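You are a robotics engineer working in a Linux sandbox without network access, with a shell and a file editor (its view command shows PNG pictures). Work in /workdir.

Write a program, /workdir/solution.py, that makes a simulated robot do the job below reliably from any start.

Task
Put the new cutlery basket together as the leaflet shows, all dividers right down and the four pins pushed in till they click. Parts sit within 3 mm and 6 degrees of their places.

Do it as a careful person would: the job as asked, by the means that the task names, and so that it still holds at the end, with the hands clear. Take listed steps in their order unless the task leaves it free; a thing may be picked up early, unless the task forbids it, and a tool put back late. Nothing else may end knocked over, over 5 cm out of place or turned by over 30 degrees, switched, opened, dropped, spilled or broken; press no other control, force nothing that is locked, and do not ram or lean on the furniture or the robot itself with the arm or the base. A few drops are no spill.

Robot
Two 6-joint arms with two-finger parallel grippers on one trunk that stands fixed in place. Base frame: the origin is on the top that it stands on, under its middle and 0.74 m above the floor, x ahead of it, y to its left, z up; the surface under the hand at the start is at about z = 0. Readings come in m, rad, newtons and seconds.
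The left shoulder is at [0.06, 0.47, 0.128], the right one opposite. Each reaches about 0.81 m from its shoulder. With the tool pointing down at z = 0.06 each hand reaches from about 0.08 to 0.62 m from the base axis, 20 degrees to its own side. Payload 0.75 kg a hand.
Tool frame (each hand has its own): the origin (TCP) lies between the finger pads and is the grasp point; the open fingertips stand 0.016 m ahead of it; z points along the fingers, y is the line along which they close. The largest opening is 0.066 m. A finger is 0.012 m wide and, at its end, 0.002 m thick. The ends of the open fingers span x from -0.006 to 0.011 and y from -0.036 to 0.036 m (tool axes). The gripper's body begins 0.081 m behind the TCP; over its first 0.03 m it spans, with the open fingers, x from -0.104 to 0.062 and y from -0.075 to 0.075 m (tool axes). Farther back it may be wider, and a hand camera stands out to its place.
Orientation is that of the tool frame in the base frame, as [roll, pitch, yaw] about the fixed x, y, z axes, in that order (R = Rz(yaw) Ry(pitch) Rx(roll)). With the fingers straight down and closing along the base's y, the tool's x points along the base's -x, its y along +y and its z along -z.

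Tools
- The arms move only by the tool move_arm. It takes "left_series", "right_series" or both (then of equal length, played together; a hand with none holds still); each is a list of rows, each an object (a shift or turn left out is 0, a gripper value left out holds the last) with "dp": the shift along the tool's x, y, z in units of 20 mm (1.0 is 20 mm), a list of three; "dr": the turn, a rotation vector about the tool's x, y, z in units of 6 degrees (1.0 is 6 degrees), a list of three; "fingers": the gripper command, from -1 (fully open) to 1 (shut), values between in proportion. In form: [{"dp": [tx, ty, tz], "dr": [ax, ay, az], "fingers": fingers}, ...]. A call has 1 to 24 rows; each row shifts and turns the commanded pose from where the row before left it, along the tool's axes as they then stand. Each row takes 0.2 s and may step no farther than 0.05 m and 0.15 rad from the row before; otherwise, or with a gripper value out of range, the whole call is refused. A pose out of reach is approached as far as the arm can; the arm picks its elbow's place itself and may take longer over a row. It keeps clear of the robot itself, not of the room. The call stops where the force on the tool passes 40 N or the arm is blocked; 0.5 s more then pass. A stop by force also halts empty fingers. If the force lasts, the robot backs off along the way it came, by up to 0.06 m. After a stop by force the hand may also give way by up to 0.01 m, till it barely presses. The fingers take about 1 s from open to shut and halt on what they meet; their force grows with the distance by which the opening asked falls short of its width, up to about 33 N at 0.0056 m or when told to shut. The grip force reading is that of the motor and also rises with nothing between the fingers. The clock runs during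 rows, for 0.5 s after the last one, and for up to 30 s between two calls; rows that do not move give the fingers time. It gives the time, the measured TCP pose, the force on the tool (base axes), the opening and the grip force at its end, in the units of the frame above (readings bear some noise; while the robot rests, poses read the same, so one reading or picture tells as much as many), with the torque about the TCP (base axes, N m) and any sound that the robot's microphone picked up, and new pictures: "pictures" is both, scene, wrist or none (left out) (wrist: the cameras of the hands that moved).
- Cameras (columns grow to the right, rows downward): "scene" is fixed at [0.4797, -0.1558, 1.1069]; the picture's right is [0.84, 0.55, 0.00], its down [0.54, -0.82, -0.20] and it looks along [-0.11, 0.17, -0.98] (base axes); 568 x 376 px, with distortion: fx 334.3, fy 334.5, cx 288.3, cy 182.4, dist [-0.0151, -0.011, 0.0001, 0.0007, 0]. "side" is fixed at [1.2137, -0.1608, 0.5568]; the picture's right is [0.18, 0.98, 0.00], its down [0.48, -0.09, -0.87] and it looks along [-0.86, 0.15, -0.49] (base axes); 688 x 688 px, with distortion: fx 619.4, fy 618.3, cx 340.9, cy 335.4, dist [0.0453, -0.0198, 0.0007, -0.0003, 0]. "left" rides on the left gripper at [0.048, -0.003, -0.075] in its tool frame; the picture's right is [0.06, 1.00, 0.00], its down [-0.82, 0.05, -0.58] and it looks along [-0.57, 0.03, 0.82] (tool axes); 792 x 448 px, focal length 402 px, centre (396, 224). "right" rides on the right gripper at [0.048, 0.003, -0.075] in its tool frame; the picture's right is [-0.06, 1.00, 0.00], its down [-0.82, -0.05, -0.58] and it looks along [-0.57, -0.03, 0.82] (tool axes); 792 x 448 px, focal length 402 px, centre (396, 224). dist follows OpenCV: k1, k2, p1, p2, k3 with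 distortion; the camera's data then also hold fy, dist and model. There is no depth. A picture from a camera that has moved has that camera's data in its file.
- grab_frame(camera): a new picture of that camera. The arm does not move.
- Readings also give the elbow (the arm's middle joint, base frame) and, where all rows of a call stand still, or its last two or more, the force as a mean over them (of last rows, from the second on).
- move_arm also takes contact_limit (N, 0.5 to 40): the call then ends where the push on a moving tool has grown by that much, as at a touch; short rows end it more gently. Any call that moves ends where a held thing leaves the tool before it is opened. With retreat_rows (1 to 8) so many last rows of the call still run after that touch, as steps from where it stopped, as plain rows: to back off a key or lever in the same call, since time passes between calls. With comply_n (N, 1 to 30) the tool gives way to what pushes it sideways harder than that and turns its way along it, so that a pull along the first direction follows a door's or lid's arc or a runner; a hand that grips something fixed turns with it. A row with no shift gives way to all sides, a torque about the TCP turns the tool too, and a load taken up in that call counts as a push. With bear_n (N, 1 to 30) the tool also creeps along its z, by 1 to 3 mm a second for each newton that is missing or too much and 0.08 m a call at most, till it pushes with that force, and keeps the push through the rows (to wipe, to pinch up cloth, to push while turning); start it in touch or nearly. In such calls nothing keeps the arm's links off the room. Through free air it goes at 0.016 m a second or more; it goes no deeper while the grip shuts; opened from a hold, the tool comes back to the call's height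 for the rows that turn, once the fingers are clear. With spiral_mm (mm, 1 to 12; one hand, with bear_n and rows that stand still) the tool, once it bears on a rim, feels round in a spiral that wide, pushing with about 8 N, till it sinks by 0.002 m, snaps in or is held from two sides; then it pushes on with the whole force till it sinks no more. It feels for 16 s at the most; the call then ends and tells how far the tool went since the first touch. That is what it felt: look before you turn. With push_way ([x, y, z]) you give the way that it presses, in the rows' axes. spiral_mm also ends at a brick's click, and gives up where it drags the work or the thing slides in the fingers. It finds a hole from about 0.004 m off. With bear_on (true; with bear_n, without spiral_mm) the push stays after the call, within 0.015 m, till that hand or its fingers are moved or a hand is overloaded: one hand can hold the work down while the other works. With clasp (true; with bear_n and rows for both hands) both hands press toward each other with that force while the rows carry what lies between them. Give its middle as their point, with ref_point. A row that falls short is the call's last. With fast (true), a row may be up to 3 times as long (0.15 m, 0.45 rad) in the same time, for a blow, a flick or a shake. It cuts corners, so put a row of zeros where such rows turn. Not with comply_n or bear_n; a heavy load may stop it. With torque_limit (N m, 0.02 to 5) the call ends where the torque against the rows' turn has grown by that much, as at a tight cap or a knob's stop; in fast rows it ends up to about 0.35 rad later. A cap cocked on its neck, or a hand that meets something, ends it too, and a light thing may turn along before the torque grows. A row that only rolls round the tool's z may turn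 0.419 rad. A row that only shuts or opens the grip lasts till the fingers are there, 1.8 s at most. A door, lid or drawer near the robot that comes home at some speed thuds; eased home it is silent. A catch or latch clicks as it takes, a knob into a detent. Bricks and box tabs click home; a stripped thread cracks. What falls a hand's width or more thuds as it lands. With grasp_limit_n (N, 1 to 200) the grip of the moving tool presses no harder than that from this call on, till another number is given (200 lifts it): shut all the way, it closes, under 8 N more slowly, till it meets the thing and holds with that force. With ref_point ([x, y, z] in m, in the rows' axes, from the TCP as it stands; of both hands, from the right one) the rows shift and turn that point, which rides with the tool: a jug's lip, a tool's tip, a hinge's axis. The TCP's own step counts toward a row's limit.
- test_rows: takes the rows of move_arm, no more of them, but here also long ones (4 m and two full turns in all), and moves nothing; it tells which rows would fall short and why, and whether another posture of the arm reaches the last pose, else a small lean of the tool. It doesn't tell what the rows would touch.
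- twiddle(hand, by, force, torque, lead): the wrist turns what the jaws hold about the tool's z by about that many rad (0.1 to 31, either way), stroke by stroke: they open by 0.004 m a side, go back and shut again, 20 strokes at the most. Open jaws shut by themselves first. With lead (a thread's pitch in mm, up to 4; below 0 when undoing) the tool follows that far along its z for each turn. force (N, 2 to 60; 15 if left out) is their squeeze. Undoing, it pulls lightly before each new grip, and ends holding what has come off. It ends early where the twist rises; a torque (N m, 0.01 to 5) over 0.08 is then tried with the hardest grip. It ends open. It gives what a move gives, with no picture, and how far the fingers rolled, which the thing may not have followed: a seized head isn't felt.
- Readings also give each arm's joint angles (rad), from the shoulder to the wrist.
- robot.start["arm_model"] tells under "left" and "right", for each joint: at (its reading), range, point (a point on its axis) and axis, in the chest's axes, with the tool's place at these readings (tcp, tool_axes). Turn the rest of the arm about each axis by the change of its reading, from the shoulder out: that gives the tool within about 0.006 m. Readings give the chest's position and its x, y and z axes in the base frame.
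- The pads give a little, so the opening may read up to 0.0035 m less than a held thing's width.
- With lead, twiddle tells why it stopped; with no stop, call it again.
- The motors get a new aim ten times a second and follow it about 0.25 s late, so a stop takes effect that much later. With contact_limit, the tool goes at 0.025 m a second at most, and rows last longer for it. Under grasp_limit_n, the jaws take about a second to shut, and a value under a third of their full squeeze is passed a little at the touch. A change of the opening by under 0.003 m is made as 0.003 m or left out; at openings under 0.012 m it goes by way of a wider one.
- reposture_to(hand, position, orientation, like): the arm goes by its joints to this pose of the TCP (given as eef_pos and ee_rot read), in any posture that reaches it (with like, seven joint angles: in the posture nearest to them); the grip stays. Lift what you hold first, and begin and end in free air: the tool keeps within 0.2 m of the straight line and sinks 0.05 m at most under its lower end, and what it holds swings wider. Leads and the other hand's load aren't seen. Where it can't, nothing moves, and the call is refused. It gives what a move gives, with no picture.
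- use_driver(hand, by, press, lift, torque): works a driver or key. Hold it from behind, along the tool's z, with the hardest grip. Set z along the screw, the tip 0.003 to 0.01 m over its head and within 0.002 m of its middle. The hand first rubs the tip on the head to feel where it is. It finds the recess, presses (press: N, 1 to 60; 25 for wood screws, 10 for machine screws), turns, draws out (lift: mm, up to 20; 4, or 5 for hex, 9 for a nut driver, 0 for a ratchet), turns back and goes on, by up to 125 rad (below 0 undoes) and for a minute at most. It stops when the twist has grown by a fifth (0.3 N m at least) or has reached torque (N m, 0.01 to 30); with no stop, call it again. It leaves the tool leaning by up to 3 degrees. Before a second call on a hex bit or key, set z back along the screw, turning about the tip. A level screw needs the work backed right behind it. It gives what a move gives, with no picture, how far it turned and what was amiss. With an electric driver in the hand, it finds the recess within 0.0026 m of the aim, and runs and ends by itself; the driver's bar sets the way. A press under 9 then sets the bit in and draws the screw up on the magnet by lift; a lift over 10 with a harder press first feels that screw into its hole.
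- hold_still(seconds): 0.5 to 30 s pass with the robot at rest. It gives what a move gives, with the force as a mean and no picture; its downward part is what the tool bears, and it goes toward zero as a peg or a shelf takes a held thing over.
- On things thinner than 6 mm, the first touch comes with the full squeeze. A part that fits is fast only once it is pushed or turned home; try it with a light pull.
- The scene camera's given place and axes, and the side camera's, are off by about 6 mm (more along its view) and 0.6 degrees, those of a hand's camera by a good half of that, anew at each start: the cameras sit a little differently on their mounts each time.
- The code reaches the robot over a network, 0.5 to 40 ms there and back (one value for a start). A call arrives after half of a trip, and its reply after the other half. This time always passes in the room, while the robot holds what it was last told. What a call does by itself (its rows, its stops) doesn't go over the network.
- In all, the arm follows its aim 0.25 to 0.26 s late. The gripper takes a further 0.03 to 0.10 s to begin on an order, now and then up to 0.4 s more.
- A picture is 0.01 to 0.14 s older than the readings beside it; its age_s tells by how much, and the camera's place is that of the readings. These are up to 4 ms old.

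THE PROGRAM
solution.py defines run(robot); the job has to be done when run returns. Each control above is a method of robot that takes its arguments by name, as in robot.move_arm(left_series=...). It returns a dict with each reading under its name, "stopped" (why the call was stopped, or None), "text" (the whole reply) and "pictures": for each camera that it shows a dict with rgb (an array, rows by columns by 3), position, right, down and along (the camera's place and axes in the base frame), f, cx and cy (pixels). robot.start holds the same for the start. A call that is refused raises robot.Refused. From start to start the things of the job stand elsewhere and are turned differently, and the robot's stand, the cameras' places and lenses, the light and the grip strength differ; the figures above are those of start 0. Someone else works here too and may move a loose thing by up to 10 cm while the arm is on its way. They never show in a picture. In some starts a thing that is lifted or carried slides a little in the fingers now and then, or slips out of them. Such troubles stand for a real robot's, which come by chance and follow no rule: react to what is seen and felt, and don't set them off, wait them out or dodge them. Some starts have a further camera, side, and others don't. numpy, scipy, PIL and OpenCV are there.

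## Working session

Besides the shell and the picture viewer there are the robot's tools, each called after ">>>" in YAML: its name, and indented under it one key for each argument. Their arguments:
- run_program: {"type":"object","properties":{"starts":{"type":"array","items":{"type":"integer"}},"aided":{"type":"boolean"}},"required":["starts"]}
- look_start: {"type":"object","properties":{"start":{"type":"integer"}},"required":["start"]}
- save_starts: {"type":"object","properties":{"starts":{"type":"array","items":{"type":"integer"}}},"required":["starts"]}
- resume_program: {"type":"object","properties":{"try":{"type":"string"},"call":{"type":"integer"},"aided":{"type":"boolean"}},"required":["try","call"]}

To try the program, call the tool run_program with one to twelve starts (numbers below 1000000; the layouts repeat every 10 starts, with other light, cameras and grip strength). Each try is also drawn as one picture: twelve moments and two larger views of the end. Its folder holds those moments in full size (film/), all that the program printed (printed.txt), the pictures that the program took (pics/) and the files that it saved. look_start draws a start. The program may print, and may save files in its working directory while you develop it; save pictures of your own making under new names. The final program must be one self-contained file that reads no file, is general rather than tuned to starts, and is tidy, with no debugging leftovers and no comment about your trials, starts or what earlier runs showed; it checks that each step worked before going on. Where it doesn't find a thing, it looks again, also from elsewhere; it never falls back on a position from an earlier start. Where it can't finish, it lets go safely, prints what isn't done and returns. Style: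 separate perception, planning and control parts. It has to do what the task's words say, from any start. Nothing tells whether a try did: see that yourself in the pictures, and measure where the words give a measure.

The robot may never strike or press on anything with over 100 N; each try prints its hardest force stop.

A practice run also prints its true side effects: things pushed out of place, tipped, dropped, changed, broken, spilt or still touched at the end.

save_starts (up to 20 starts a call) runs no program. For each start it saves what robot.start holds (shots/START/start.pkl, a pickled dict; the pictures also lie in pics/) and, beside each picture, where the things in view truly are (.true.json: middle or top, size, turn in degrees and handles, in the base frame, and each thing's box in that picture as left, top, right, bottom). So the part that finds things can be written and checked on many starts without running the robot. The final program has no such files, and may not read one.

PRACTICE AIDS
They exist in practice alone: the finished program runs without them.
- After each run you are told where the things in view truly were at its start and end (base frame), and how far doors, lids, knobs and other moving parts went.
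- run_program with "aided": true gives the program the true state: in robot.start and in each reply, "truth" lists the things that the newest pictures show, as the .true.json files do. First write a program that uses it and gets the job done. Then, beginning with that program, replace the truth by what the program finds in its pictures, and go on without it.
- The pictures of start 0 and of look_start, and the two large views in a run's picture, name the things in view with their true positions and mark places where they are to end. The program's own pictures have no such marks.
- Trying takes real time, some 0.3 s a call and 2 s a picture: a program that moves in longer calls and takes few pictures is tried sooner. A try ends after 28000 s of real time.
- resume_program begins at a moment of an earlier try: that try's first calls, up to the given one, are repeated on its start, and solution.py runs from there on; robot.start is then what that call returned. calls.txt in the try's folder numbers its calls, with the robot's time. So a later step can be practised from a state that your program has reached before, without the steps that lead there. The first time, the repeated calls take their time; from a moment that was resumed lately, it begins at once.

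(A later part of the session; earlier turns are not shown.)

```bash
cd /workdir; cat dev/src/20_belief.py dev/src/22_view.py
```

```text
# ======================================================================================
# Perception: what the cameras show, and a filter that holds where everything is
# ======================================================================================

class Part:
    """One thing of the kit. Its parent is None (it stands by itself), a hand or the basket."""

    def __init__(self, shape):
        self.shape, self.parent, self.is_checked = shape, None, False


class Belief:
    """A Kalman filter over the poses of the parts and the errors of both arms and their cameras."""
    PLAY = np.array([1.5, 1.5, 1.5, 2.5, 2.0, 2.5]) * 1e-3

    def __init__(self, start):
        self.links = {hand: Linkage(start, hand) for hand in HANDS}
        self.values, self.slots, self.cov = {}, {}, np.zeros((0, 0))
        self.parts, self.q, self.gap, self.mount = [], {}, {}, {}
        for hand in HANDS:
            self._add((hand, "offset"), np.zeros(6), [0.015, 0.025, 0.025, 0.06, 0.06, 0.06])
            self._add((hand, "give"), np.zeros(6), [0.003] * 6)
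            self._add((hand, "lash"), np.zeros(6), [0.005] * 6)
            self._add((hand, "play"), np.zeros(6), self.PLAY)
            self._add((hand, "eye"), np.eye(4), [2.5] * 3 + [0.006] * 3)
            self.mount[hand] = inv(read_tool(start, hand)) @ read_camera(start["pictures"][hand])
        self.read(start)

    def _add(self, key, value, sigma):
        size = len(self.cov)
        self.values[key], self.slots[key] = value, slice(size, size + 6)
        self.cov = np.pad(self.cov, (0, 6))
        self.cov[size:, size:] = np.diag(np.square(sigma))

    def add_part(self, shape, frame, sigma):
        part = Part(shape)
        self._add(part, frame, sigma)
        self.parts.append(part)
        return part

    def remove_part(self, part):
        self.parts.remove(part)

    def read(self, reply):
        """Takes over new readings. The play of a joint that has moved is unknown again."""
        for hand in HANDS:
            q = self.links[hand].inverse(read_tool(reply, hand))
            if q is None:
                q = np.array(reply[hand + "_joint angles"])[Linkage.JOINTS]
            travel = np.maximum(np.abs(q - self.q.get(hand, q)) - 0.0008, 0)
            keep, slot = np.exp(-travel / 0.02), self.slots[hand, "play"]
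            self.values[hand, "play"] = self.values[hand, "play"] * keep
            self.cov[slot] *= keep[:, None]
            self.cov[:, slot] *= keep
            self.cov[slot, slot] += np.diag(self.PLAY ** 2 * (1 - keep ** 2) + 0.0002 ** 2 * (travel.max() > 0))
            slot = self.slots[hand, "offset"]
            self.cov[slot, slot] += np.diag(0.001 ** 2 * travel)
            self.q[hand], self.gap[hand] = q, 1000 * reply[hand + "_finger_gap"]

    def joint_errors(self, hand, q):
        """How far the joints truly stand from a reading, and how that depends on the filter's state."""
        load = self.links[hand].weight_torques(q)
        factors = {"offset": np.ones(6), "give": load, "lash": np.tanh(load / 0.1), "play": np.ones(6)}
        return sum(self.values[hand, name] * factor for name, factor in factors.items()), factors

    def angles(self, hand):
        return self.q[hand] + self.joint_errors(hand, self.q[hand])[0]

    def held(self, hand):
        return next((part for part in self.parts if part.parent == hand), None)

    def locate(self, what):
        """The pose of a part, a hand's tool or a (hand, "eye"), and its derivative by the state."""
        slope = np.zeros((6, len(self.cov)))
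        if what is None:
            return np.eye(4), slope
        if what in HANDS:
            errors, factors = self.joint_errors(what, self.q[what])
            twists = self.links[what].jacobian(self.q[what] + errors, np.zeros(3))
            for name, factor in factors.items():
                slope[:, self.slots[what, name]] = twists * factor
            return self.links[what].forward(self.q[what] + errors)[0], slope
        if isinstance(what, Part):
            frame, slope = self.locate(what.parent)
        else:
            frame, slope = self.locate(what[0])
            frame = frame @ self.mount[what[0]]
        frame = frame @ self.values[what]
        slope[:, self.slots[what]] += adjoint(frame)
        return frame, slope

    def pose(self, what):
        return self.locate(what)[0]

    def relative(self, what, reference):
        """The pose of one thing in the frame of another, and its derivative in its own axes."""
        (frame, slope), (base, base_slope) = self.locate(what), self.locate(reference)
        return inv(base) @ frame, adjoint(inv(frame)) @ (slope - base_slope)

    def doubt(self, what, reference):
        slope = self.relative(what, reference)[1]
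        return slope @ self.cov @ slope.T

    def shifted(self, values, change):
        return {key: value @ pose(*change[self.slots[key]].reshape(2, 3)) if value.ndim == 2
                else value + change[self.slots[key]] for key, value in values.items()}

    def update(self, what, reference, measure, rounds):
        """Iterated update from evidence on a relative pose; tells whether the evidence was taken.

        measure(round, pose, prior mean, prior covariance) gives the information matrix and vector
        on a small motion of that pose, or None to leave everything as it was.
        """
        prior, change = self.values, np.zeros(len(self.cov))
        for number in range(rounds):
            frame, slope = self.relative(what, reference)
            spread = self.cov @ slope.T
            evidence = measure(number, frame, -slope @ change, slope @ spread)
            if evidence is None:
                self.values = prior
                return False
            matrix, vector = evidence
            gain = spread @ np.linalg.inv(np.eye(6) + matrix @ slope @ spread)
            change = gain @ (vector + matrix @ slope @ change)
            self.values = self.shifted(prior, change)
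        self.cov = self.cov - gain @ matrix @ spread.T
        self.cov = (self.cov + self.cov.T) / 2
        return True

    def constrain(self, what, reference, frame, sigma):
        """Takes as evidence that a relative pose is as given, within sigma along and about its own axes."""
        matrix = np.diag(1 / np.square(sigma))
        self.update(what, reference, lambda _, now, *prior: (matrix, matrix @ log(inv(now) @ frame)), 2)

    def loosen(self, part, sigma, axes=None):
        """Allows that a part has shifted along and turned about its own axes, or those of a hand."""
        spread = adjoint(self.relative(axes or part, part)[0]) * sigma
        self.cov[self.slots[part], self.slots[part]] += spread @ spread.T

    def attach(self, part, parent):
        """From now on the part moves with this parent."""
        self.values[part], slope = self.relative(part, parent)
        part.parent = parent
        self.cov[self.slots[part]] = slope @ self.cov
        self.cov[:, self.slots[part]] = self.cov @ slope.T

    def reset(self, part, parent, frame, sigma):
        """Forgets where a part was and puts it at a pose in its parent's frame."""
        slot = self.slots[part]
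        self.values[part], part.parent = frame, parent
        self.cov[slot] = self.cov[:, slot] = 0
        self.cov[slot, slot] = np.diag(np.square(sigma))


def read_tool(reply, hand):
    turn = Rotation.from_euler("xyz", reply[hand + "_ee_rot"]).as_matrix()
    return pose(1000 * np.array(reply[hand + "_eef_pos"]), turn)


def read_camera(picture):
    axes = np.array([picture["right"], picture["down"], picture["along"]]).T
    return pose(1000 * np.array(picture["position"]), Rotation.from_matrix(axes).as_matrix())


class Solids:
    """The solids of some parts at given poses, for casting rays and measuring distances."""

    def __init__(self, placed):
        self.owners = [part for part, _ in placed]
        self.solids = np.concatenate([part.shape.solids for part, _ in placed])
        self.owner = np.concatenate([[k] * len(part.shape.solids) for k, part in enumerate(self.owners)])
        self.turns = np.array([frame[:3, :3] for _, frame in placed])[self.owner]
        self.middles = np.concatenate([carry(frame, part.shape.solids[:, :3]) for part, frame in placed])

    def distances(self, points):
        return distances((points - self.middles[:, None]) @ self.turns, self.solids)

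    def cast(self, origin, rays):
        """How far each ray goes (in its own lengths) and the number of the part that it meets, or -1."""
        start = (origin - self.middles[:, None]) @ self.turns
        way = rays @ self.turns + 1e-9
        half, is_round = self.solids[:, None, 3:6], self.solids[:, 6] > 0
        enter, leave = (-np.sign(way) * half - start) / way, (np.sign(way) * half - start) / way
        flat_start, flat_way = start[is_round, :, :2], way[is_round, :, :2]
        square = (flat_way ** 2).sum(-1)
        nearest = -(flat_start * flat_way).sum(-1) / square
        chord = nearest ** 2 - ((flat_start ** 2).sum(-1) - half[is_round, :, 0] ** 2) / square
        chord = np.sign(chord) * np.sqrt(np.abs(chord))
        enter[is_round, :, 0], leave[is_round, :, 0] = nearest - chord, nearest + chord
        enter, leave = enter.max(-1), leave.min(-1)
        enter[(enter > leave) | (enter < 0)] = np.inf
        length = enter.min(0)
        return length, np.where(np.isfinite(length), self.owner[enter.argmin(0)], -1)
TINTS = {"blue": (-1, 0, 1), "yellow": (-1.2, 2.2, -1), "green": (-0.6, 1.2, -0.6), "red": (1, -1.6, 0.6)}


def tint(rgb, colour):
    """How strongly white-balanced pixels lean to a colour; wood and grey give about 0, the kit's parts over 0.15."""
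    total = rgb.sum(-1) + 25
    if colour == "grey":
        return (0.3 - np.ptp(rgb, axis=-1) / total * 1.2) * ramp(total, 90, 150)
    if colour == "red":
        return rgb @ np.float32(TINTS[colour]) / total * (rgb[..., 0] > rgb[..., 2]) - 0.03
    return rgb @ np.float32(TINTS[colour]) / total


def colour_share(rgb, colour):
    """How surely white-balanced pixels have a colour, from 0 to 1."""
    red, green, blue = np.moveaxis(rgb / (rgb.sum(-1, keepdims=True) + 25), -1, 0)
    if colour == "wood":
        return ramp(red - blue, 0.08, 0.14) * ramp(red - green, 0.28, 0.2) * ramp(red - green, 0, 0.04)
    if colour == "yellow":
        return ramp(tint(rgb, colour), 0.06, 0.12) * (red > green)
    return ramp(tint(rgb, colour), *{"blue": (0.12, 0.22), "green": (0.08, 0.16)}.get(colour, (0.12, 0.2)))


class View:
    """One picture, white-balanced, with its camera's pose and a mask of what the robot's arms hide."""

    def __init__(self, picture, hand=None):
        self.hand, self.frame = hand, read_camera(picture)
        self.focus, self.centre = picture["f"], np.array([picture["cx"], picture["cy"]])
        rgb = np.asarray(picture["rgb"], np.float32)
        if picture.get("dist") is not None:
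            lens, plain = ([[self.focus, 0, self.centre[0]], [0, fy, self.centre[1]], [0, 0, 1]]
                           for fy in (picture.get("fy", self.focus), self.focus))
            rgb = cv2.undistort(rgb, np.array(lens), np.array(picture["dist"], float), None, np.array(plain))
        pixels = rgb[::4, ::4].reshape(-1, 3)
        neutral = pixels[(np.ptp(pixels, axis=1) < 0.25 * pixels.max(1)) & (pixels.max(1) > 45)]
        if len(neutral) > 200:
            rgb = rgb / np.median(neutral / neutral.mean(1, keepdims=True), axis=0)
        self.rgb = cv2.GaussianBlur(rgb.astype(np.float32), (0, 0), 0.6)
        self.free = np.ones(rgb.shape[:2], np.uint8)
        self._spots = None

    def pixels(self, points):
        """Where points in the camera's frame lie in the picture."""
        return points[..., :2] / np.maximum(points[..., 2:], 1) * self.focus + self.centre

    def rays(self, pixels):
        return np.concatenate([(pixels - self.centre) / self.focus, np.ones(pixels.shape[:-1] + (1,))], axis=-1)

    @staticmethod
    def sample(image, pixels):
        pixels = np.clip(pixels, -10, 5000).astype(np.float32)
        if pixels.ndim == 2:
            return View.sample(image, pixels[:, None])[:, 0]
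        return cv2.remap(image, pixels[..., 0], pixels[..., 1], cv2.INTER_LINEAR)

    def shows(self, points):
        """Whether points in the camera's frame lie in the picture, clear of the arms."""
        return (points[..., 2] > 20) & (self.sample(self.free, self.pixels(points)) > 0)

    def hide(self, points):
        """Masks the convex hull of points in the camera's frame."""
        front, behind = points[points[:, 2] >= 8], points[points[:, 2] < 8]
        if len(front) < 3:
            return
        share = (front[:, None, 2:] - 8) / (front[:, None, 2:] - behind[:, 2:])
        cut = (front[:, None] + share * (behind - front[:, None])).reshape(-1, 3)
        hull = cv2.convexHull(np.round(self.pixels(np.vstack([front, cut]))).astype(np.int32))
        cv2.fillConvexPoly(self.free, hull, 0)

    def mask_arms(self, belief):
        to_camera = inv(self.frame)
        self.free[:] = 1
        for hand in HANDS:
            tool = to_camera @ belief.pose(hand)
            for piece in finger_hulls(belief.gap[hand]):
                self.hide(carry(tool, piece))
            if hand != self.hand:
                for piece in GRIPPER_HULLS:
                    self.hide(carry(tool, piece))
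                joints = carry(to_camera, belief.links[hand].forward(belief.q[hand])[1])
                cube = block(*[(-35, 35)] * 3)
                for a, b in ((joints[1], joints[2]), (joints[2], joints[4]), (joints[4], carry(tool, -110 * Z))):
                    self.hide(np.vstack([a + cube, b + cube]))
        self.free = cv2.erode(self.free, np.ones((7, 7), np.uint8), borderValue=0)

    def spots(self):
        """The middles of small dark spots, such as the holes in the basket's floor."""
        if self._spots is None:
            grey = self.rgb.mean(2)
            around = cv2.GaussianBlur(cv2.morphologyEx(grey, cv2.MORPH_CLOSE, np.ones((27, 27), np.uint8)), (0, 0), 2)
            dark = (grey < 0.62 * around) & (around > 30)
            _, _, stats, middles = cv2.connectedComponentsWithStats(dark.astype(np.uint8), connectivity=4)
            width, height, area = stats[:, 2:5].T
            self._spots = middles[(area > 6) & (np.maximum(width, height) < 36) & (area > 0.42 * width * height)]
        return self._spots


CHOICES = 4


class Clues:
    """Measurements along lines in a picture: for each line a few places where its feature may lie.

    slopes: how a small motion of the part shifts the feature along the line (px);
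    offsets, weights: the candidate places and their strengths; is_edge: an outline, not a hole.
    """

    def __init__(self, slopes, offsets, weights, is_edge):
        self.slopes, self.offsets, self.weights, self.is_edge = slopes, offsets, weights, is_edge

    @staticmethod
    def join(*clues):
        return Clues(*(np.concatenate([getattr(c, name) for c in clues])
                       for name in ("slopes", "offsets", "weights", "is_edge")))

    def agreement(self, motion, sigma):
        """For each line and candidate, how well it agrees with one or many motions of the part."""
        misses = self.offsets - (motion @ self.slopes.T)[..., None]
        return self.weights * np.exp(-0.5 * (misses / sigma) ** 2)

    def consensus(self, mean, cov, rng, tries=96):
        """The motion that most lines agree on, and whether it has no close rival.

        Each try walks through lines at random, and each line that it takes narrows its prior.
        """
        usable = np.flatnonzero(self.weights.max(1) > 0.2)
        if len(usable) == 0:
            return mean, True
        motions, covs, each = np.tile(mean, (tries, 1)), np.tile(cov, (tries, 1, 1)), np.arange(tries)
        for _ in range(20):
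            line = rng.choice(usable, tries)
            spread = np.einsum("hab,hb->ha", covs, self.slopes[line])
            variance = (spread * self.slopes[line]).sum(1) + 0.5
            misses = self.offsets[line] - (motions * self.slopes[line]).sum(1)[:, None]
            odds = self.weights[line] * np.exp(-0.5 * misses ** 2 / variance[:, None])
            choice = (odds * rng.random(odds.shape)).argmax(1)
            gain = spread / variance[:, None] * (odds[each, choice] > 0.01)[:, None]
            motions += gain * misses[each, choice][:, None]
            covs -= gain[:, :, None] * spread[:, None]
        surprise = np.einsum("ha,ab,hb->h", motions - mean, np.linalg.pinv(cov, 1e-12), motions - mean)
        score = self.agreement(motions, 1.0).max(2).mean(1) * min(len(self.slopes), 80) - 0.3 * surprise
        best = motions[score.argmax()]
        elsewhere = (np.abs((motions - best) @ self.slopes.T) > 3).mean(1) > 0.4
        return best, not (elsewhere & (score > 0.85 * score.max())).any()

    def evidence(self, motion, mean, cov):
        """Refines a motion; gives the information matrix and vector, and each line's agreement."""
        lines = np.arange(len(self.slopes))
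        for sigma in (1.5, 1.1, 0.8, 0.8):
            agreement = self.agreement(motion, sigma)
            choice = agreement.argmax(1)
            weight, offset = agreement[lines, choice], self.offsets[lines, choice]
            for group, noise, most in ((self.is_edge, 0.5, 30), (~self.is_edge, 0.3, 40)):
                weight[group] /= noise ** 2 * max(1, weight[group].sum() / most)
            slopes = np.c_[self.slopes, self.is_edge]
            matrix, vector = slopes.T @ (slopes * weight[:, None]), slopes.T @ (weight * offset)
            # All outlines of a part may lie a little too far in or out together.
            common = matrix[:6, 6] / (matrix[6, 6] + 1 / 0.4 ** 2)
            matrix, vector = matrix[:6, :6] - np.outer(common, matrix[6, :6]), vector[:6] - common * vector[6]
            motion = mean + cov @ np.linalg.solve(np.eye(6) + matrix @ cov, vector - matrix @ mean)
        return matrix, vector, self.agreement(motion, 1.2).max(1)


def line_slopes(view, frame, points, normals):
    """How far a small motion of a part shifts its points along lines in the picture."""
    seen = carry(frame, points)
    push = np.c_[normals, -(normals * seen[:, :2]).sum(1) / seen[:, 2]] * (view.focus / seen[:, 2:]) @ frame[:3, :3]
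    return np.c_[push, np.cross(points, push)]


def outline(view, part, frame, scene):
    """The edge points of a part that should show: points, pixels, outward directions, and which are creases.

    frame is the part's pose in the camera's frame, scene all solids in that frame. A crease is an
    edge of a top face that is seen against the part's own colour.
    """
    shape = part.shape
    to_eye = unit(inv(frame)[:3, 3] - shape.points)
    facing_a, facing_b = (to_eye * shape.face_a).sum(1), (to_eye * shape.face_b).sum(1)
    on_top = (shape.face_a[:, 2] > 0.5) & (shape.points[:, 2] > shape.half[2] - 0.5) & (facing_a > 0.2)
    on_top &= not shape.is_round
    chosen = (facing_a * facing_b < 0) | on_top
    if shape is BASKET:
        chosen &= shape.points[:, 2] > WALL_TOP / 2
    if shape is PIN and part.parent is None:
        chosen &= shape.points[:, 2] > -8  # the rest stands in its holder
    chosen &= view.shows(carry(frame, shape.points))
    points, on_top = shape.points[chosen], on_top[chosen]
    if not len(points):
        return points, np.zeros((0, 2)), np.zeros((0, 2)), on_top
    outward = shape.face_b[chosen] + shape.face_a[chosen] * ~on_top[:, None]
    seen = carry(frame, points)
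    pixels = view.pixels(seen)
    along = view.pixels(carry(frame, points + shape.tangents[chosen])) - pixels
    normals = unit(along[:, ::-1] * (1, -1))
    across = ((view.pixels(carry(frame, points + outward)) - pixels) * normals).sum(1)
    normals *= np.sign(across)[:, None]
    depth, owner = scene.cast(np.zeros(3), view.rays(np.vstack([pixels + step * normals for step in (-2.5, 3)])))
    (depth_in, depth_out), (owner_in, owner_out) = depth.reshape(2, -1), owner.reshape(2, -1)
    crease = np.array([other.shape.colour for other in scene.owners] + [""])[owner_out] == shape.colour
    good = (owner_in == scene.owners.index(part)) & (depth_in > seen[:, 2] - 12)
    good &= np.linalg.norm(along, axis=1) > 0.35 * view.focus / seen[:, 2]
    good &= depth_out > seen[:, 2] - 1.5
    good &= ~crease | (on_top & (np.abs(across) > 0.7)) | (shape is POST)
    return points[good], pixels[good], normals[good], crease[good]


def edge_clues(view, part, frame, scene, cov):
    """Looks for a part's edges on either side of where they are expected."""
    points, pixels, normals, crease = outline(view, part, frame, scene)
    if not len(points):
        return Clues(np.zeros((0, 6)), np.zeros((0, CHOICES)), np.zeros((0, CHOICES)), np.zeros(0, bool))
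    slopes = line_slopes(view, frame, points, normals)
    reach = np.minimum(3 + 3 * np.sqrt(np.einsum("na,ab,nb->n", slopes, cov, slopes)), 60)
    steps = np.arange(-np.ceil(reach.max()) - 3, np.ceil(reach.max()) + 3.1, 0.5)
    path = pixels[:, None] + steps[:, None] * normals[:, None]
    profile, free = view.sample(view.rgb, path), view.sample(view.free, path)
    change = np.linalg.norm(profile[:, 7:-3] - profile[:, 3:-7], axis=2)
    before, peak, after = change[:, :-2], change[:, 1:-1], change[:, 2:]
    inner, outer, steps = profile[:, 2:-10], profile[:, 10:-2], steps[6:-6]
    inside, outside = (tint(side, part.shape.colour) for side in (inner, outer))
    brighter = ramp(inner.sum(2) / (outer.sum(2) + 1), 1, 1.1)
    stands_out = ramp(inside - outside, 0.01, 0.06)
    if part.shape.colour == "grey":
        weights = ramp(inside, 0.08, 0.16) * np.maximum(np.maximum(stands_out, brighter), 0.4)
    else:
        weights = ramp(inside, 0, 0.06) * np.where(crease[:, None], brighter, np.maximum(stands_out, 0.5 * brighter))
    weights *= ramp(peak / (inner.sum(2) + 30), 0.012, 0.05) * (peak >= 0.6 * cv2.dilate(peak, np.ones((1, 9), np.uint8)))
    weights *= (peak >= before) & (peak > after) & (np.abs(steps) < reach[:, None]) & (free[:, 6:-6] > 0)
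    offsets = steps + 0.25 * np.clip((before - after) / (before - 2 * peak + after - 1e-6), -2, 2)
    best = np.argsort(-weights * np.sqrt(peak), axis=1)[:, :CHOICES]
    return Clues(slopes, np.take_along_axis(offsets, best, 1), np.take_along_axis(weights, best, 1),
                 np.ones(len(points), bool))


def open_holes(view, frame, scene):
    """The holes of the basket's floor that should show whole, and large enough to be found."""
    seen = carry(frame, FLOOR_HOLES)
    size = (view.focus * 5 / np.maximum(seen[:, 2], 1)) ** 2 * np.abs(unit(seen) @ frame[:3, 2])
    holes = FLOOR_HOLES[view.shows(seen) & (size > 14)]
    if not len(holes):
        return holes
    corners = carry(frame, holes[:, None] + 3.5 * np.array([X + Y, X - Y, Y - X, -X - Y]))
    clear = scene.cast(np.zeros(3), corners.reshape(-1, 3))[0].reshape(-1, 4) > 0.995
    return holes[(clear & view.shows(corners)).all(1)]


def hole_clues(view, frame, scene):
    """Pairs the holes in the basket's floor with the nearest dark spots."""
    holes, spots = open_holes(view, frame, scene), view.spots()
    if len(spots) < CHOICES or not len(holes):
        holes, offsets = holes[:0], np.zeros((0, CHOICES, 2))
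    else:
        pixels = view.pixels(carry(frame, holes))
        offsets = spots[cKDTree(spots).query(pixels, CHOICES)[1]] - pixels[:, None]
    weights = np.linalg.norm(offsets, axis=2)
    weights = ramp(weights, 2 * weights[:, :1] + 6, weights[:, :1] + 2)
    return Clues.join(*(Clues(line_slopes(view, frame, holes, np.tile(normal, (len(holes), 1))), offsets @ normal,
                              weights, np.zeros(len(holes), bool)) for normal in np.eye(2)))


def hole_pattern(view, frame):
    """Grows the grid of floor holes from a seed; gives their pixels and places, true up to whole pitches."""
    spots = view.spots()
    if len(spots) < 30:
        return None
    eye = inv(frame)
    rays = view.rays(spots) @ eye[:3, :3].T
    cells = (eye[:3, 3] + rays * (FLOOR_TOP - eye[2, 3]) / rays[:, 2:])[:, :2] / HOLE_PITCH
    tree = cKDTree(cells)
    neighbours = sum(tree.query(cells + step)[0] < 0.3 for step in itertools.product((-1, 0, 1), repeat=2))
    best = None
    for seed in np.argsort(-neighbours + 0.01 * np.linalg.norm(cells, axis=1))[:6]:
        grid = cells - cells[seed]
        for radius, slack in ((1.5, 0.3), (2.5, 0.3), (4, 0.15), (6, 0.15), (9, 0.15), (14, 0.15), (22, 0.1), (22, 0.08)):
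            whole = np.round(grid)
            member = (np.linalg.norm(grid - whole, axis=1) < slack) & (np.abs(whole).max(1) < radius)
            mapping = cv2.findHomography(spots[member], whole[member])[0] if member.sum() >= 6 else None
            if mapping is None:
                break
            grid = cv2.perspectiveTransform(spots[None], mapping)[0]
        else:
            if member.sum() >= 30 and (best is None or member.sum() > len(best[0])):
                places = (whole[member] + np.round(cells[seed] - (0, 0.5)) + (0, 0.5)) * HOLE_PITCH
                best = spots[member], np.c_[places, np.full(len(places), FLOOR_TOP)]
    return best
```

```bash
cd /workdir; cat dev/src/24_tracker.py dev/src/26_search.py
```

```text
class Tracker:
    """Fits the known parts into the hand cameras' pictures and feeds the result to the filter."""
    SEEN, SURE = 0.5, 0.7  # the share of its expected features that shows a known part, and a new one

    def __init__(self, belief):
        self.belief = belief
        self.rng = np.random.default_rng(0)

    def scene(self, view):
        to_camera = inv(self.belief.pose((view.hand, "eye")))
        return Solids([(part, to_camera @ self.belief.pose(part)) for part in self.belief.parts])

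    @staticmethod
    def clues(view, part, frame, scene, cov):
        edges = edge_clues(view, part, frame, scene, cov)
        return Clues.join(edges, hole_clues(view, frame, scene)) if part.shape is BASKET else edges

    def refresh(self, view):
        view.frame = self.belief.pose((view.hand, "eye"))
        view.mask_arms(self.belief)

    def fit(self, view, part, start=None):
        """Updates the filter from one part in one picture, if need be from a given pose in the camera's frame.

        Gives the share of the expected features that were found, or None if the picture cannot tell.
        """
        found = [None]

        def measure(number, frame, mean, cov):
            if start is not None and number < 3:
                matrix = np.diag([1e2] * 3 + [1e6] * 3)
                return matrix, matrix @ log(inv(frame) @ start)
            wide = number == 0
            if view.shows(carry(frame, part.shape.points[::3])).sum() < 4:
                return None
            clues = self.clues(view, part, frame, self.scene(view), cov if wide else 0 * cov)
            if len(clues.slopes) < 18:
                return None
            motion, is_clear = clues.consensus(mean, cov, self.rng) if wide else (np.zeros(6), True)
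            matrix, vector, agreement = clues.evidence(motion, mean, cov)
            if agreement.mean() > 0.4 and not is_clear:
                return None
            found[0] = agreement.mean()
            return (matrix, vector) if found[0] > (0.2 if wide else self.SEEN) else None

        taken = self.belief.update(part, (view.hand, "eye"), measure, 3 if start is None else 5)
        return found[0] if taken or (found[0] or 0) <= 0.2 else min(found[0], self.SEEN)

    def refit(self, view, part, sigma, axes=None):
        """Tries whether a part has moved by about sigma; gives its share if it is surely found, else changes nothing."""
        values, cov = self.belief.values, self.belief.cov.copy()
        self.belief.loosen(part, sigma, axes)
        before = self.belief.pose(part)  # DEV
        share = self.fit(view, part)
        if (share or 0) > self.SURE:
            note("   refit", part.shape.name, log(inv(before) @ self.belief.pose(part)) / spread(1, 1))  # DEV
            return share
        self.belief.values, self.belief.cov = values, cov
        return None

    def track(self, views, basket):
        """Fits all parts, the best known first; gives each one's shares of found features."""
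        found = {part: [] for part in self.belief.parts}
        for view in views:
            self.refresh(view)
            eye = (view.hand, "eye")
            for part in sorted(found, key=lambda part: (part is not basket, np.trace(self.belief.doubt(part, eye)[:3, :3]))):
                share = self.fit(view, part)
                if share is not None and share <= self.SEEN and part.parent not in HANDS:
                    share = self.refit(view, part, spread((5, 5, 5), 1.5)) or share
                if share is not None:
                    found[part].append(share)
                    part.is_checked |= share > self.SURE
            self.refresh(view)
        return found

    def lock_on(self, view, basket):
        """Finds the basket in a picture whose camera is known only roughly; tells whether that is certain."""
        self.refresh(view)
        frame = self.belief.relative(basket, (view.hand, "eye"))[0]
        pattern = hole_pattern(view, frame)
        if pattern is None:
            return False
        pixels, places = pattern
        for _ in range(6):
            slopes = np.vstack([line_slopes(view, frame, places, np.tile(normal, (len(places), 1)))
                                for normal in np.eye(2)])
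            misses = (pixels - view.pixels(carry(frame, places))).T.ravel()
            frame = frame @ pose(*np.linalg.lstsq(slopes, misses, rcond=None)[0].reshape(2, 3))
        ranking = []
        for step in itertools.product(range(-5, 6), repeat=2):
            shift = np.r_[step * HOLE_PITCH, 0]
            strays = (np.abs(places - shift)[:, :2] > CORNERS[0] - 2).any(1).sum()
            if strays < 0.05 * len(places):
                trial = frame @ pose(shift)
                clues = self.clues(view, basket, trial, Solids([(basket, trial)]), np.zeros((6, 6)))
                agreement = clues.agreement(np.zeros(6), 1.2).max(1)
                score = (agreement[clues.is_edge] - 0.4).sum() + (agreement[~clues.is_edge] - 0.7).sum() - strays
                ranking.append((score, trial))
        ranking.sort(key=lambda entry: -entry[0])
        note("lock", [round(entry[0]) for entry in ranking[:3]])  # DEV
        if not ranking or ranking[0][0] < 25 + max([0] + [score for score, _ in ranking[1:]]):
            return False
        basket.is_checked = (self.fit(view, basket, ranking[0][1]) or 0) > self.SEEN
        return basket.is_checked
class Plan:
    """A plan view of the table on a square grid, onto which pictures are projected height by height."""

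    def __init__(self, centre, reach, step):
        self.step = step
        line = np.arange(-reach, reach + 1, step)
        self.places = np.stack(np.meshgrid(centre[0] + line, centre[1] + line), axis=-1)

    def layer(self, views, maps, height):
        """The mean of the views' maps where they show a height; nearer views count more, the unseen is 0."""
        points = np.dstack([self.places, np.full(self.places.shape[:2], height)])
        total, weights = 0, 1e-7
        for view, image in zip(views, maps):
            seen = carry(inv(view.frame), points)
            weight = view.shows(seen) * (view.focus / np.linalg.norm(seen, axis=2)) ** 2
            total, weights = total + weight * view.sample(image, view.pixels(seen)), weights + weight
        return (total / weights).astype(np.float32)

    def match(self, views, cues, turns):
        """For each cell the best score of a template and the turn that gives it.

        cues: for each cue its map in every view, its points in the template and the weight that they share.
        """
        size = len(self.places)
        pad = int(max(np.hypot(*points[:, :2].T).max() for _, points, _ in cues) / self.step) + 2
        spots, layers = np.vstack([points[:, :2] for _, points, _ in cues]), []
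        for maps, points, weight in cues:
            heights = {z: np.pad(self.layer(views, maps, z) * np.float32(weight / len(points)), pad)
                       for z in np.unique(points[:, 2])}
            layers += [heights[z] for z in points[:, 2]]
        best, best_turn = np.full((size, size), -np.inf, np.float32), np.zeros((size, size))
        for turn in turns:
            cells = np.round(spots @ rot(turn * Z)[:2, :2].T / self.step).astype(int) + pad
            score = sum(layer[row:row + size, column:column + size] for (column, row), layer in zip(cells, layers))
            best_turn[score > best] = turn
            best = np.maximum(best, score)
        return best, best_turn

    def peaks(self, views, cues, turns, count=1, apart=0):
        """The best places of a template, as (score, pose on the table); apart spans the room that each takes."""
        score, turn = self.match(views, cues, turns)
        found = []
        for _ in range(count):
            cell = np.unravel_index(score.argmax(), score.shape)
            frame = pose(np.r_[self.places[cell], 0], turn[cell] * Z)
            found.append((float(score[cell]), frame))
            score[(np.abs((self.places - self.places[cell]) @ frame[:2, :2]) < apart).all(-1)] = -np.inf
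        return found


def circle(radius, heights, count=8):
    angles = np.arange(count) * 2 * np.pi / count
    return np.array([(radius * np.cos(a), radius * np.sin(a), z) for a in angles for z in heights])


def rectangle(x, y, heights, count=7):
    line = np.linspace(-1, 1, count)
    return np.vstack([block((-x, x), y * line, heights), block(x * line, (-y, y), heights)])


def find_basket(views):
    """The basket's rough pose: a grey patch of its size on the wooden board. None if there is none."""
    board = [cv2.blur(2 * np.max([colour_share(view.rgb, colour) for colour in ("wood", *TINTS)], axis=0) - 1, (3, 3))
             for view in views]
    cues = [(board, block(np.linspace(-125, 125, 6), np.linspace(-95, 95, 5), [BOARD_TOP + 30]), -0.25),
            (board, rectangle(128, 98, [BOARD_TOP + WALL_TOP]), -0.25), (board, rectangle(160, 128, [BOARD_TOP]), 0.5)]
    _, frame = Plan((400, 0), 560, 10).peaks(views, cues, np.arange(0, 180, 6) * DEG)[0]
    turns = heading(frame[:, 0]) + np.arange(-8, 9, 2) * DEG
    score, frame = Plan(frame[:2, 3], 240, 3).peaks(views, cues, turns)[0]
    note("basket", round(score, 2))  # DEV
    return raised(frame, BOARD_TOP) if score > 0.45 else None


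def find_leaflet(views, basket):
    """The pose of the leaflet, a bright printed sheet that faces a long side of the basket, or None."""
    paper, ink = [], []
    for view in views:
        grey = np.log(view.rgb.mean(2) + 10)
        warmth = (view.rgb[..., 0] - view.rgb[..., 2]) / (view.rgb.sum(2) + 25)
        cream = ramp(warmth, 0.005, 0.03) * ramp(warmth, 0.11, 0.07)
        paper.append(cv2.GaussianBlur(0.5 * cream + np.clip(grey - np.median(grey), -0.3, 0.5), (0, 0), 1))
        ink.append(cv2.blur(ramp(cv2.morphologyEx(grey, cv2.MORPH_BLACKHAT, np.ones((25, 25), np.uint8)), 0.3, 0.8),
                            (9, 9)))

    def sheet(margin):
        edge = rectangle(LEAFLET.half[0] + margin, LEAFLET.half[2] / 2 + margin, [0], 9)
        return np.round(carry(LEAFLET_LEAN, edge[:, [0, 2, 1]] + LEAFLET.half[2] / 2 * Z))

    cues = [(paper, sheet(-8), 1), (paper, sheet(12), -0.8), (ink, sheet(-60), 0.6), (ink, sheet(-10), -0.3)]
    trials = []
    for side in (0, np.pi):
        facing = basket @ pose(turn=side * Z)
        turns = heading(facing[:, 0]) + np.arange(-36, 37, 4) * DEG
        trials += Plan(carry(facing, 330 * Y), 440, 8).peaks(views, cues, turns)
    frame = max(trials, key=lambda trial: trial[0])[1]
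    score, frame = Plan(frame[:2, 3], 300, 3).peaks(views, cues, heading(frame[:, 0]) + np.arange(-5, 6) * DEG)[0]
    note("leaflet", round(score, 2), [round(t[0], 2) for t in trials])  # DEV
    return frame @ LEAFLET_LEAN if score > 0.25 else None


def find_posts(view):
    """Likely poses of upright posts in a near view: a dark bore in a bright, even ring. The likeliest first."""
    eye, rays = view.frame[:3, 3], view.rays(view.spots()) @ view.frame[:3, :3].T
    rays = rays[rays[:, 2] < -0.35]
    tops = eye + rays * (BOARD_TOP / 2 + 2 * POST.half[2] - eye[2]) / rays[:, 2:]
    if not len(tops):
        return []
    bore, ring, beyond = (view.sample(view.rgb.min(2), view.pixels(carry(inv(view.frame), tops[:, None] + circle(r, [0], 12))))
                          for r in (2.5, 6.8, 12))
    scores = (2 * ring.min(1) - bore.mean(1) - np.median(beyond, axis=1)) / (ring.max(1) + 20)
    scores[(ring.min(1) < 0.7 * ring.max(1)) | (np.linalg.norm(tops - eye, axis=1) > 450)] = 0
    note("posts", [(round(float(scores[k]), 2), where(pose(tops[k]))) for k in np.argsort(-scores)[:6] if scores[k] > 0.45])  # DEV
    return [pose(tops[k] - POST.half[2] * Z) for k in np.argsort(-scores)[:12] if scores[k] > 0.45]


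def find_standing(shape, view, centre, reach, count):
    """Likely poses of parts of one kind that stand on the board, the likeliest first."""
    turns, apart, step = np.arange(0, 180, 1.5) * DEG, (2 * shape.half[0], 22), 3
    if shape is POST:
        return find_posts(view) if view.hand else []
    if shape is PIN:
        template = [(circle(6, (78, 86)), 0.6), (block([0], [0], (45, 55, 65)), 0.4), (circle(18, [82]), -0.5)]
        turns, apart, step = [0], 16, 2
    elif shape is RIM:
        template, apart = [(rectangle(*CORNERS[0], (12, 19), 11), 1), (rectangle(*CORNERS[0] - 16, [15]), -0.5)], 100
    else:
        line = np.linspace(-0.95, 0.95, 12) * shape.half[0]
        template = [(block(line, [0], (15, 32, 49)), 1), (block(line, (-12, 12), [49]), -0.5),
                    (block((shape.half[0] + 10) * np.array([-1, 1]), [0], [40]), -0.2)]
    maps = [colour_share(view.rgb, shape.colour)]
    cues = [(maps, points + BOARD_TOP * Z, weight) for points, weight in template]
    found = Plan(centre, reach + np.hypot(*shape.half[:2]) + 20, step).peaks([view], cues, turns, count, apart)
    note(shape.name, [(round(s, 2), where(f)) for s, f in found if s > 0.2])  # DEV
    return [raised(frame, BOARD_TOP + shape.half[2]) for score, frame in found if score > 0.2]
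```

```bash
cd /workdir; cat dev/src/30_plan.py
```

```text
# ======================================================================================
# Planning: grips, routes and viewpoints, all in true joint angles
# ======================================================================================

def leaning(yaw, tilt):
    """The tool's axes with the fingers pointing down and leaning by tilt toward the heading yaw."""
    return rot(yaw * Z) @ rot(-tilt * Y) @ np.diag([-1.0, 1, -1])


class Handling:
    """How one kind of part is gripped and seated.

    seats: its poses in the basket's frame; holds: (cost, pose of the tool in the part's frame);
    width and opening: of the fingers; entry: the way from first engagement down to the seat;
    short: how far above the seat it is let go;
    slack: how far its underside may be off, along and about its axes (mm, degrees), when it goes in.
    """

    def __init__(self, shape, seats, holds, width, opening, entry, slack, short=0):
        self.shape, self.seats, self.holds = shape, seats, holds
        self.width, self.opening, self.entry, self.short = width, opening, entry, short
        self.slack = np.array(slack) * np.repeat([1, DEG], 3)
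        self.turns = [pose(turn=angle * DEG * Z) for angle in range(0, 360, 15 if shape.is_round else 180)]
        self.foot = pose(-shape.half[2] * Z)


def holds(places, tilts):
    """Ways to hold a part from rows of cost, grasp point and heading; leaning costs extra."""
    return [(cost + (tilt / 35) ** 2, pose(point, leaning(yaw * DEG, tilt * DEG)))
            for cost, point, yaw in places for tilt in tilts]


def corner_seats(height):
    return [pose((*corner, height)) for corner in CORNERS]


STEPS = [
    Handling(LONG, [pose((0, y, FLOOR_TOP + 25)) for y in LONG_SLOTS],
             holds([(abs(x) / 30, (x, 0, 19), 0) for x in (-45, -20, 20, 45)], range(-10, 51, 10)),
             width=4, opening=26, entry=55, slack=(1.2, 0.8, 4, 2, 0.9, 0.3)),
    Handling(SHORT, [pose((x, 0, FLOOR_TOP + 25), np.pi / 2 * Z) for x in SHORT_SLOTS],
             holds([(0, (x, 0, 19), 0) for x in (-26, 26)], range(-10, 51, 10)),
             width=4, opening=26, entry=55, slack=(1.0, 0.8, 4, 2, 1.0, 0.4)),
    Handling(POST, corner_seats(75), holds([(0, (0, 0, 19), 0)], range(0, 51, 10)),
             width=18, opening=40, entry=10, slack=(0.6, 0.6, 4, 1.5, 1.5, 30)),
    Handling(RIM, [pose(100 * Z)],
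             holds([(0, (0, 105, 11), yaw) for yaw in (0, 180)] + [(1, (135, 0, 11), yaw) for yaw in (90, 270)],
                   range(0, 41, 10)),
             width=6, opening=28, entry=10, slack=(0.7, 0.7, 4, 0.7, 0.6, 0.25)),
    Handling(PIN, corner_seats(78), holds([(0, (0, 0, 39), 0)], range(0, 41, 10)),
             width=20, opening=40, entry=76, slack=(0.7, 0.7, 4, 1.2, 1.2, 30), short=16),
]
HANDLING = {handling.shape.name: handling for handling in STEPS}
APPROACH = 55


def hand_spheres(gap):
    """Rows of middle and radius that cover the gripper and its camera, in the tool's frame."""
    rows = [(0, y, -100, 24) for y in (-55, -28, 0, 28, 55)] + [(x, 0, -100, 25) for x in (-80, -45)]
    rows += [(48, 0, -92, 24), (48, 0, -120, 26), (0, 0, -135, 36), (0, 0, -170, 34)]
    for back in (1, 5, 10, 16, 24, 34, 46, 61, 78):
        radius = 1 + 0.21 * back
        for x in np.linspace(radius - 5 - 0.16 * back, 6 + 0.2 * back - radius, 3 if back < 16 else 2):
            rows += [(x, side * (gap / 2 + radius), FINGERTIP - back, radius) for side in (-1, 1)]
    return np.array(rows, float)


# Spheres on the upper arm as (along, forward, aside, radius), and on the forearm as (along, aside, radius).
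UPPER_ARM = np.array([(along, 0, aside, 12) for along in range(20, 261, 20) for aside in (-14, 14)]
                     + [(300, forward, aside, 33) for forward in (5, 60) for aside in (-38, 0, 38)], float)
FOREARM = np.array([(45, -30, 28), (45, 30, 28), (90, 0, 28), (125, 0, 26), (160, 0, 28), (200, 0, 42), (235, 0, 38),
                    (270, 0, 32), (300, 0, 36)], float)


def arm_spheres(link, q, hand):
    """Rows of middle and radius that cover the upper arm, the forearm and the given hand, in this order."""
    tool, points, axes = link.forward(q)
    along = rot(-np.arctan2(link.CRANK, link.UPPER) * axes[1]) @ unit(points[2] - points[1])
    upper = points[1] + UPPER_ARM[:, :3] @ np.array([along, np.cross(axes[1], along), axes[1]])
    fore = points[2] + FOREARM[:, :2] @ np.array([unit(points[4] - points[2]), axes[1]])
    return np.c_[np.vstack([upper, fore, carry(tool, hand[:, :3])]), np.r_[UPPER_ARM[:, 3], FOREARM[:, 2], hand[:, 3]]]


def sphere_gaps(spheres, others):
    return (cdist(spheres[:, :3], others[:, :3]) - others[:, 3]).min(1) - spheres[:, 3]


class Room:
    """One arm, with what it holds, among the things that it has to keep clear of."""
    MARGIN, ARM_MARGIN, LEAFLET_MARGIN = 18, 25, 14

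    def __init__(self, belief, fixtures, hand, gap=None, leave_out=None, other_arm=None):
        self.link, self.other_arm = belief.links[hand], other_arm
        parts = [part for part in belief.parts if part.parent != hand and part is not leave_out]
        self.solids = Solids(fixtures + [(part, belief.pose(part)) for part in parts]
                             + [(Part(PIN_HOLDER), belief.pose(part)) for part in belief.parts
                                if part.shape is PIN and part.parent is None])
        is_leaflet = np.array([part.shape is LEAFLET for part in self.solids.owners])[self.solids.owner]
        self.margins = self.LEAFLET_MARGIN * is_leaflet[:, None]
        self.hand = hand_spheres(belief.gap[hand] if gap is None else gap)
        load = belief.held(hand)
        if load is not None and load is not leave_out:
            points = carry(belief.relative(load, hand)[0], load.shape.points[::len(load.shape.points) // 90 + 1])
            self.hand = np.vstack([self.hand, np.c_[points, np.zeros(len(points))]])

    def usable(self, q):
        """Whether a posture keeps away from the joints' ends and from a straight elbow or wrist."""
        return (q is not None and q[2] > 0.55 and q[4] > 0.35
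                and np.all(q > self.link.limits[:, 0] + 0.15) and np.all(q < self.link.limits[:, 1] - 0.15))

    def spheres(self, q):
        return arm_spheres(self.link, q, self.hand)

    def gaps(self, spheres):
        """How far each sphere keeps from the things, the board, its own upper arm and the other arm."""
        gaps = np.minimum((self.solids.distances(spheres[:, :3]) - self.margins).min(0), spheres[:, 2] - BOARD_TOP)
        gaps -= spheres[:, 3]
        hand, own = slice(-len(self.hand), None), np.vstack([spheres[:len(UPPER_ARM)], np.r_[self.link.shoulder - 60 * Z, 70]])
        gaps[hand] = np.minimum(gaps[hand], sphere_gaps(spheres[hand], own) - 2 * self.ARM_MARGIN)
        if self.other_arm is not None:
            gaps = np.minimum(gaps, sphere_gaps(spheres, self.other_arm) - self.ARM_MARGIN)
        return gaps

    def effort(self, tools):
        """How awkward it is for the arm to take these poses of the tool; infinite if it cannot."""
        postures = [self.link.inverse(tool) for tool in tools]
        if not all(self.usable(q) for q in postures):
            return np.inf
        clearance = min(self.gaps(self.spheres(q)).min() for q in postures)
        if clearance < 1:
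            return np.inf
        q = postures[0]
        return 3 / clearance + 0.8 * q[3] ** 2 + 0.05 * q[5] ** 2 + 0.15 / (q[2] - 0.45) + 0.15 / (q[4] - 0.25)

    def steps(self, corners):
        """Postures along straight lines in the joints' space, about 25 mm of the tool's way apart."""
        path = [corners[0]]
        for a, b in zip(corners, corners[1:]):
            way = max(np.linalg.norm((self.link.jacobian(q, self.link.forward(q)[0][:3, 3]) @ (b - a)).reshape(2, 3), axis=1)
                      @ (1, 150) for q in (a, (a + b) / 2, b))
            path += list(np.linspace(a, b, int(way / 25) + 2)[1:])
        return path

    def route(self, start, goal):
        """A clear way between two postures, or None. Near its ends it may pass as close as they do."""
        ends = [(spheres[:, :3], self.gaps(spheres)) for spheres in map(self.spheres, (start, goal))]

        def clear(q):
            spheres = self.spheres(q)
            needed = np.min([gaps - 1 + margin / 90 * np.linalg.norm(spheres[:, :3] - places, axis=1)
                             for places, gaps in ends], axis=0)
            wanted = np.where(np.arange(len(spheres)) < len(UPPER_ARM), margin / 3, margin)
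            return np.all(self.gaps(spheres) >= np.minimum(needed, wanted))

        def detours():
            yield []
            for lift in (0.1, 0.2, 0.35, 0.55):
                for up in (np.array([0, -1, 0, 0, 0, 0]), np.array([0, -0.6, -1, 0, 1, 0])):
                    yield from ([(start + goal) / 2 + lift * up], [start + lift * up], [goal + lift * up],
                                [start + lift * up, goal + lift * up])
            rng = np.random.default_rng(0)
            for _ in range(250):
                yield list(np.array([start, goal]) + rng.normal((0, -0.3, -0.1, 0, 0, 0), 0.3, (2, 6)))

        for margin, vias in itertools.product((self.MARGIN, self.MARGIN / 2), detours()):
            if all(self.usable(q) and clear(q) for q in vias):
                path = self.steps([start, *vias, goal])
                if all(clear(q) for q in path[1:-1:3] + path[2:-1:3] + path[3:-1:3]):
                    return path[1:]
        return None


class Planner:
    """Chooses hands, grips and viewpoints from what the filter holds."""

    def __init__(self, belief):
        self.belief, self.basket = belief, None
        self.fixtures = [(Part(TRUNK), np.eye(4))]

    def set_leaflet(self, frame):
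        if frame is not None:
            self.fixtures = self.fixtures[:1] + [(Part(LEAFLET), frame)]

    def in_open(self, points):
        """Which points lie neither in the basket nor behind the leaflet."""
        is_open = (np.abs(carry(inv(self.belief.pose(self.basket)), points)[:, :2]) > CORNERS[0]).any(1)
        for _, leaflet in self.fixtures[1:]:
            x, y, _ = carry(inv(leaflet), points).T
            is_open &= (np.abs(x) > LEAFLET.half[0] + 30) | (y < -20)
        return is_open

    def is_vacant(self, shape, frame):
        """Whether a loose part could be at a pose without cutting into anything."""
        solids = Solids(self.fixtures + [(part, self.belief.pose(part)) for part in self.belief.parts])
        return self.in_open(frame[None, :3, 3])[0] and solids.distances(carry(frame, shape.points[::5])).min() > 0

    def room(self, hand, **options):
        return Room(self.belief, self.fixtures, hand, **options)

    def body(self, hand, postures=None):
        """The spheres of an arm and its load, as it stands or in all of the given postures."""
        room = self.room(hand)
        return np.vstack([room.spheres(q) for q in postures or [self.belief.angles(hand)]])

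    def rest(self, hand):
        """A posture straight ahead of the shoulder, high above the table."""
        link = self.belief.links[hand]
        return link.inverse(pose(link.shoulder + (300, 0, 230), leaning(0, 15 * DEG)))

    @staticmethod
    def best_turn(room, handling, frame, hold, lift):
        """The effort and the turn with which a part that lies at frame is best held like this."""
        efforts = [room.effort([tool, raised(tool, lift), tool @ pose(-APPROACH * Z)])
                   for tool in (frame @ turn @ hold for turn in handling.turns)]
        return min(efforts), handling.turns[int(np.argmin(efforts))]

    def seat_turn(self, hand, part, seat, hold):
        handling = HANDLING[part.shape.name]
        room = self.room(hand, gap=handling.width + 12, leave_out=part)
        frame = raised(self.belief.pose(self.basket) @ seat, handling.short)
        return self.best_turn(room, handling, frame, hold, handling.entry - handling.short + 25)

    def grip_turn(self, hand, part, hold):
        handling = HANDLING[part.shape.name]
        room = self.room(hand, gap=handling.opening, leave_out=part)
        return self.best_turn(room, handling, self.belief.pose(part), hold, self.lift(part))

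    def lift(self, part):
        """How far a part has to rise before it is free."""
        return HANDLING[part.shape.name].entry + 15 if part.parent is self.basket else 60

    def transfers(self, parts, seats):
        """For each seat the best (cost, part, hand, hold, seat) with which one of the parts gets there, or None."""
        best = [None] * len(seats)
        for hand, (cost, hold) in itertools.product(HANDS, HANDLING[parts[0].shape.name].holds):
            seating = [self.seat_turn(hand, parts[0], seat, hold)[0] for seat in seats]
            for part in parts if np.isfinite(seating).any() else []:
                gripping, turn = self.grip_turn(hand, part, hold)
                for k, total in enumerate(cost + gripping + np.array(seating)):
                    if total < (best[k][0] if best[k] else np.inf):
                        best[k] = total, part, hand, turn @ hold, seats[k]
        return best

    def next_transfer(self, parts, seats):
        """Serves the most awkward seat first. One that no loose part can reach is served from another seat."""
        loose, seated = ([part for part in parts if (part.parent is self.basket) == flag] for flag in (False, True))
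        direct = self.transfers(loose, seats) if loose else []
        beyond = [seat for seat, transfer in zip(seats, direct) if transfer is None]
        options = list(filter(None, self.transfers(seated, beyond) if beyond and seated else [])) or list(filter(None, direct))
        if not options:
            raise Trouble("no arm can bring the next part to its place")
        return max(options, key=lambda transfer: transfer[0])

    def pressing(self, part):
        """The hand, and the pose of its tool in the part's frame, to press a part down with shut fingers."""
        handling, options = HANDLING[part.shape.name], []
        for hand, tilt in itertools.product(HANDS, range(0, 51, 10)):
            turn = leaning(0, tilt * DEG)
            hold = pose(part.shape.half[2] * Z - turn @ (FINGERTIP, 0, 0)[::-1] + 6 * np.sin(tilt * DEG) * Z, turn)
            effort, spin = self.best_turn(self.room(hand, gap=0, leave_out=part), handling, self.belief.pose(part), hold, APPROACH)
            options.append((effort + (tilt / 35) ** 2, hand, spin @ hold))
        effort, hand, hold = min(options, key=lambda option: option[0])
        if effort == np.inf:
            raise Trouble(f"no arm can press a {part.shape.name} down")
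        return hand, hold

    def viewpoints(self, hand, points, other_arm, across=None, distance=220, elevation=50):
        """Postures from which a hand's camera sees some points well, as (cost, posture), the best first.

        across: a level direction that is best seen from the side.
        """
        room, now = self.room(hand, other_arm=other_arm), self.belief.angles(hand)
        eye, middle, found = self.belief.relative((hand, "eye"), hand)[0], points.mean(0), []
        line_of_sight = eye[:3, :3] @ unit(np.array([0, -0.3, 1]))
        squint = np.arctan2(-line_of_sight[0], line_of_sight[2])
        postures = [now]
        for yaw, rise, far in itertools.product(range(0, 360, 15), (30, 45, 60, 75), (180, 240, 310, 400, 500)):
            turn = leaning(yaw * DEG, (90 - rise) * DEG - squint)
            postures.append(room.link.inverse(pose(middle - turn @ (far * line_of_sight + eye[:3, 3]), turn)))
        for q in filter(room.usable, postures):
            if room.gaps(room.spheres(q)).min() < room.MARGIN:
                continue
            camera = room.link.forward(q)[0] @ eye
            seen, rays = carry(inv(camera), points), points - camera[:3, 3]
            aside, below = np.abs(seen[:, 0]) / np.maximum(seen[:, 2], 1), seen[:, 1] / np.maximum(seen[:, 2], 1)
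            inside = (aside < 0.9) & (below > -0.53) & (below < np.where(aside < 0.25, 0.4, -0.17))
            sight = camera[:3, 3] + np.linspace(0.2, 0.9, 12)[:, None, None] * rays
            open_air = sphere_gaps(np.c_[sight.reshape(-1, 3), np.zeros(12 * len(rays))], other_arm) > 4
            visible = inside & open_air.reshape(12, -1).all(0) & (room.solids.cast(camera[:3, 3], rays)[0] > 0.9)
            way = middle - camera[:3, 3]
            cost = (4 * (1 - visible.mean()) + 1.5 * abs(np.log(np.linalg.norm(way) / distance))
                    + abs(np.arcsin(-unit(way)[2]) / DEG - elevation) / 40 + 0.3 * q[3] ** 2
                    + 0.15 * np.linalg.norm(q - now) + 0.3 * (q is not now))
            if across is not None:
                cost += 1.2 * (unit(way[:2]) @ unit(across[:2])) ** 2
            if visible.mean() > 0.3:
                found.append((cost, q))
        return sorted(found, key=lambda entry: entry[0])
```

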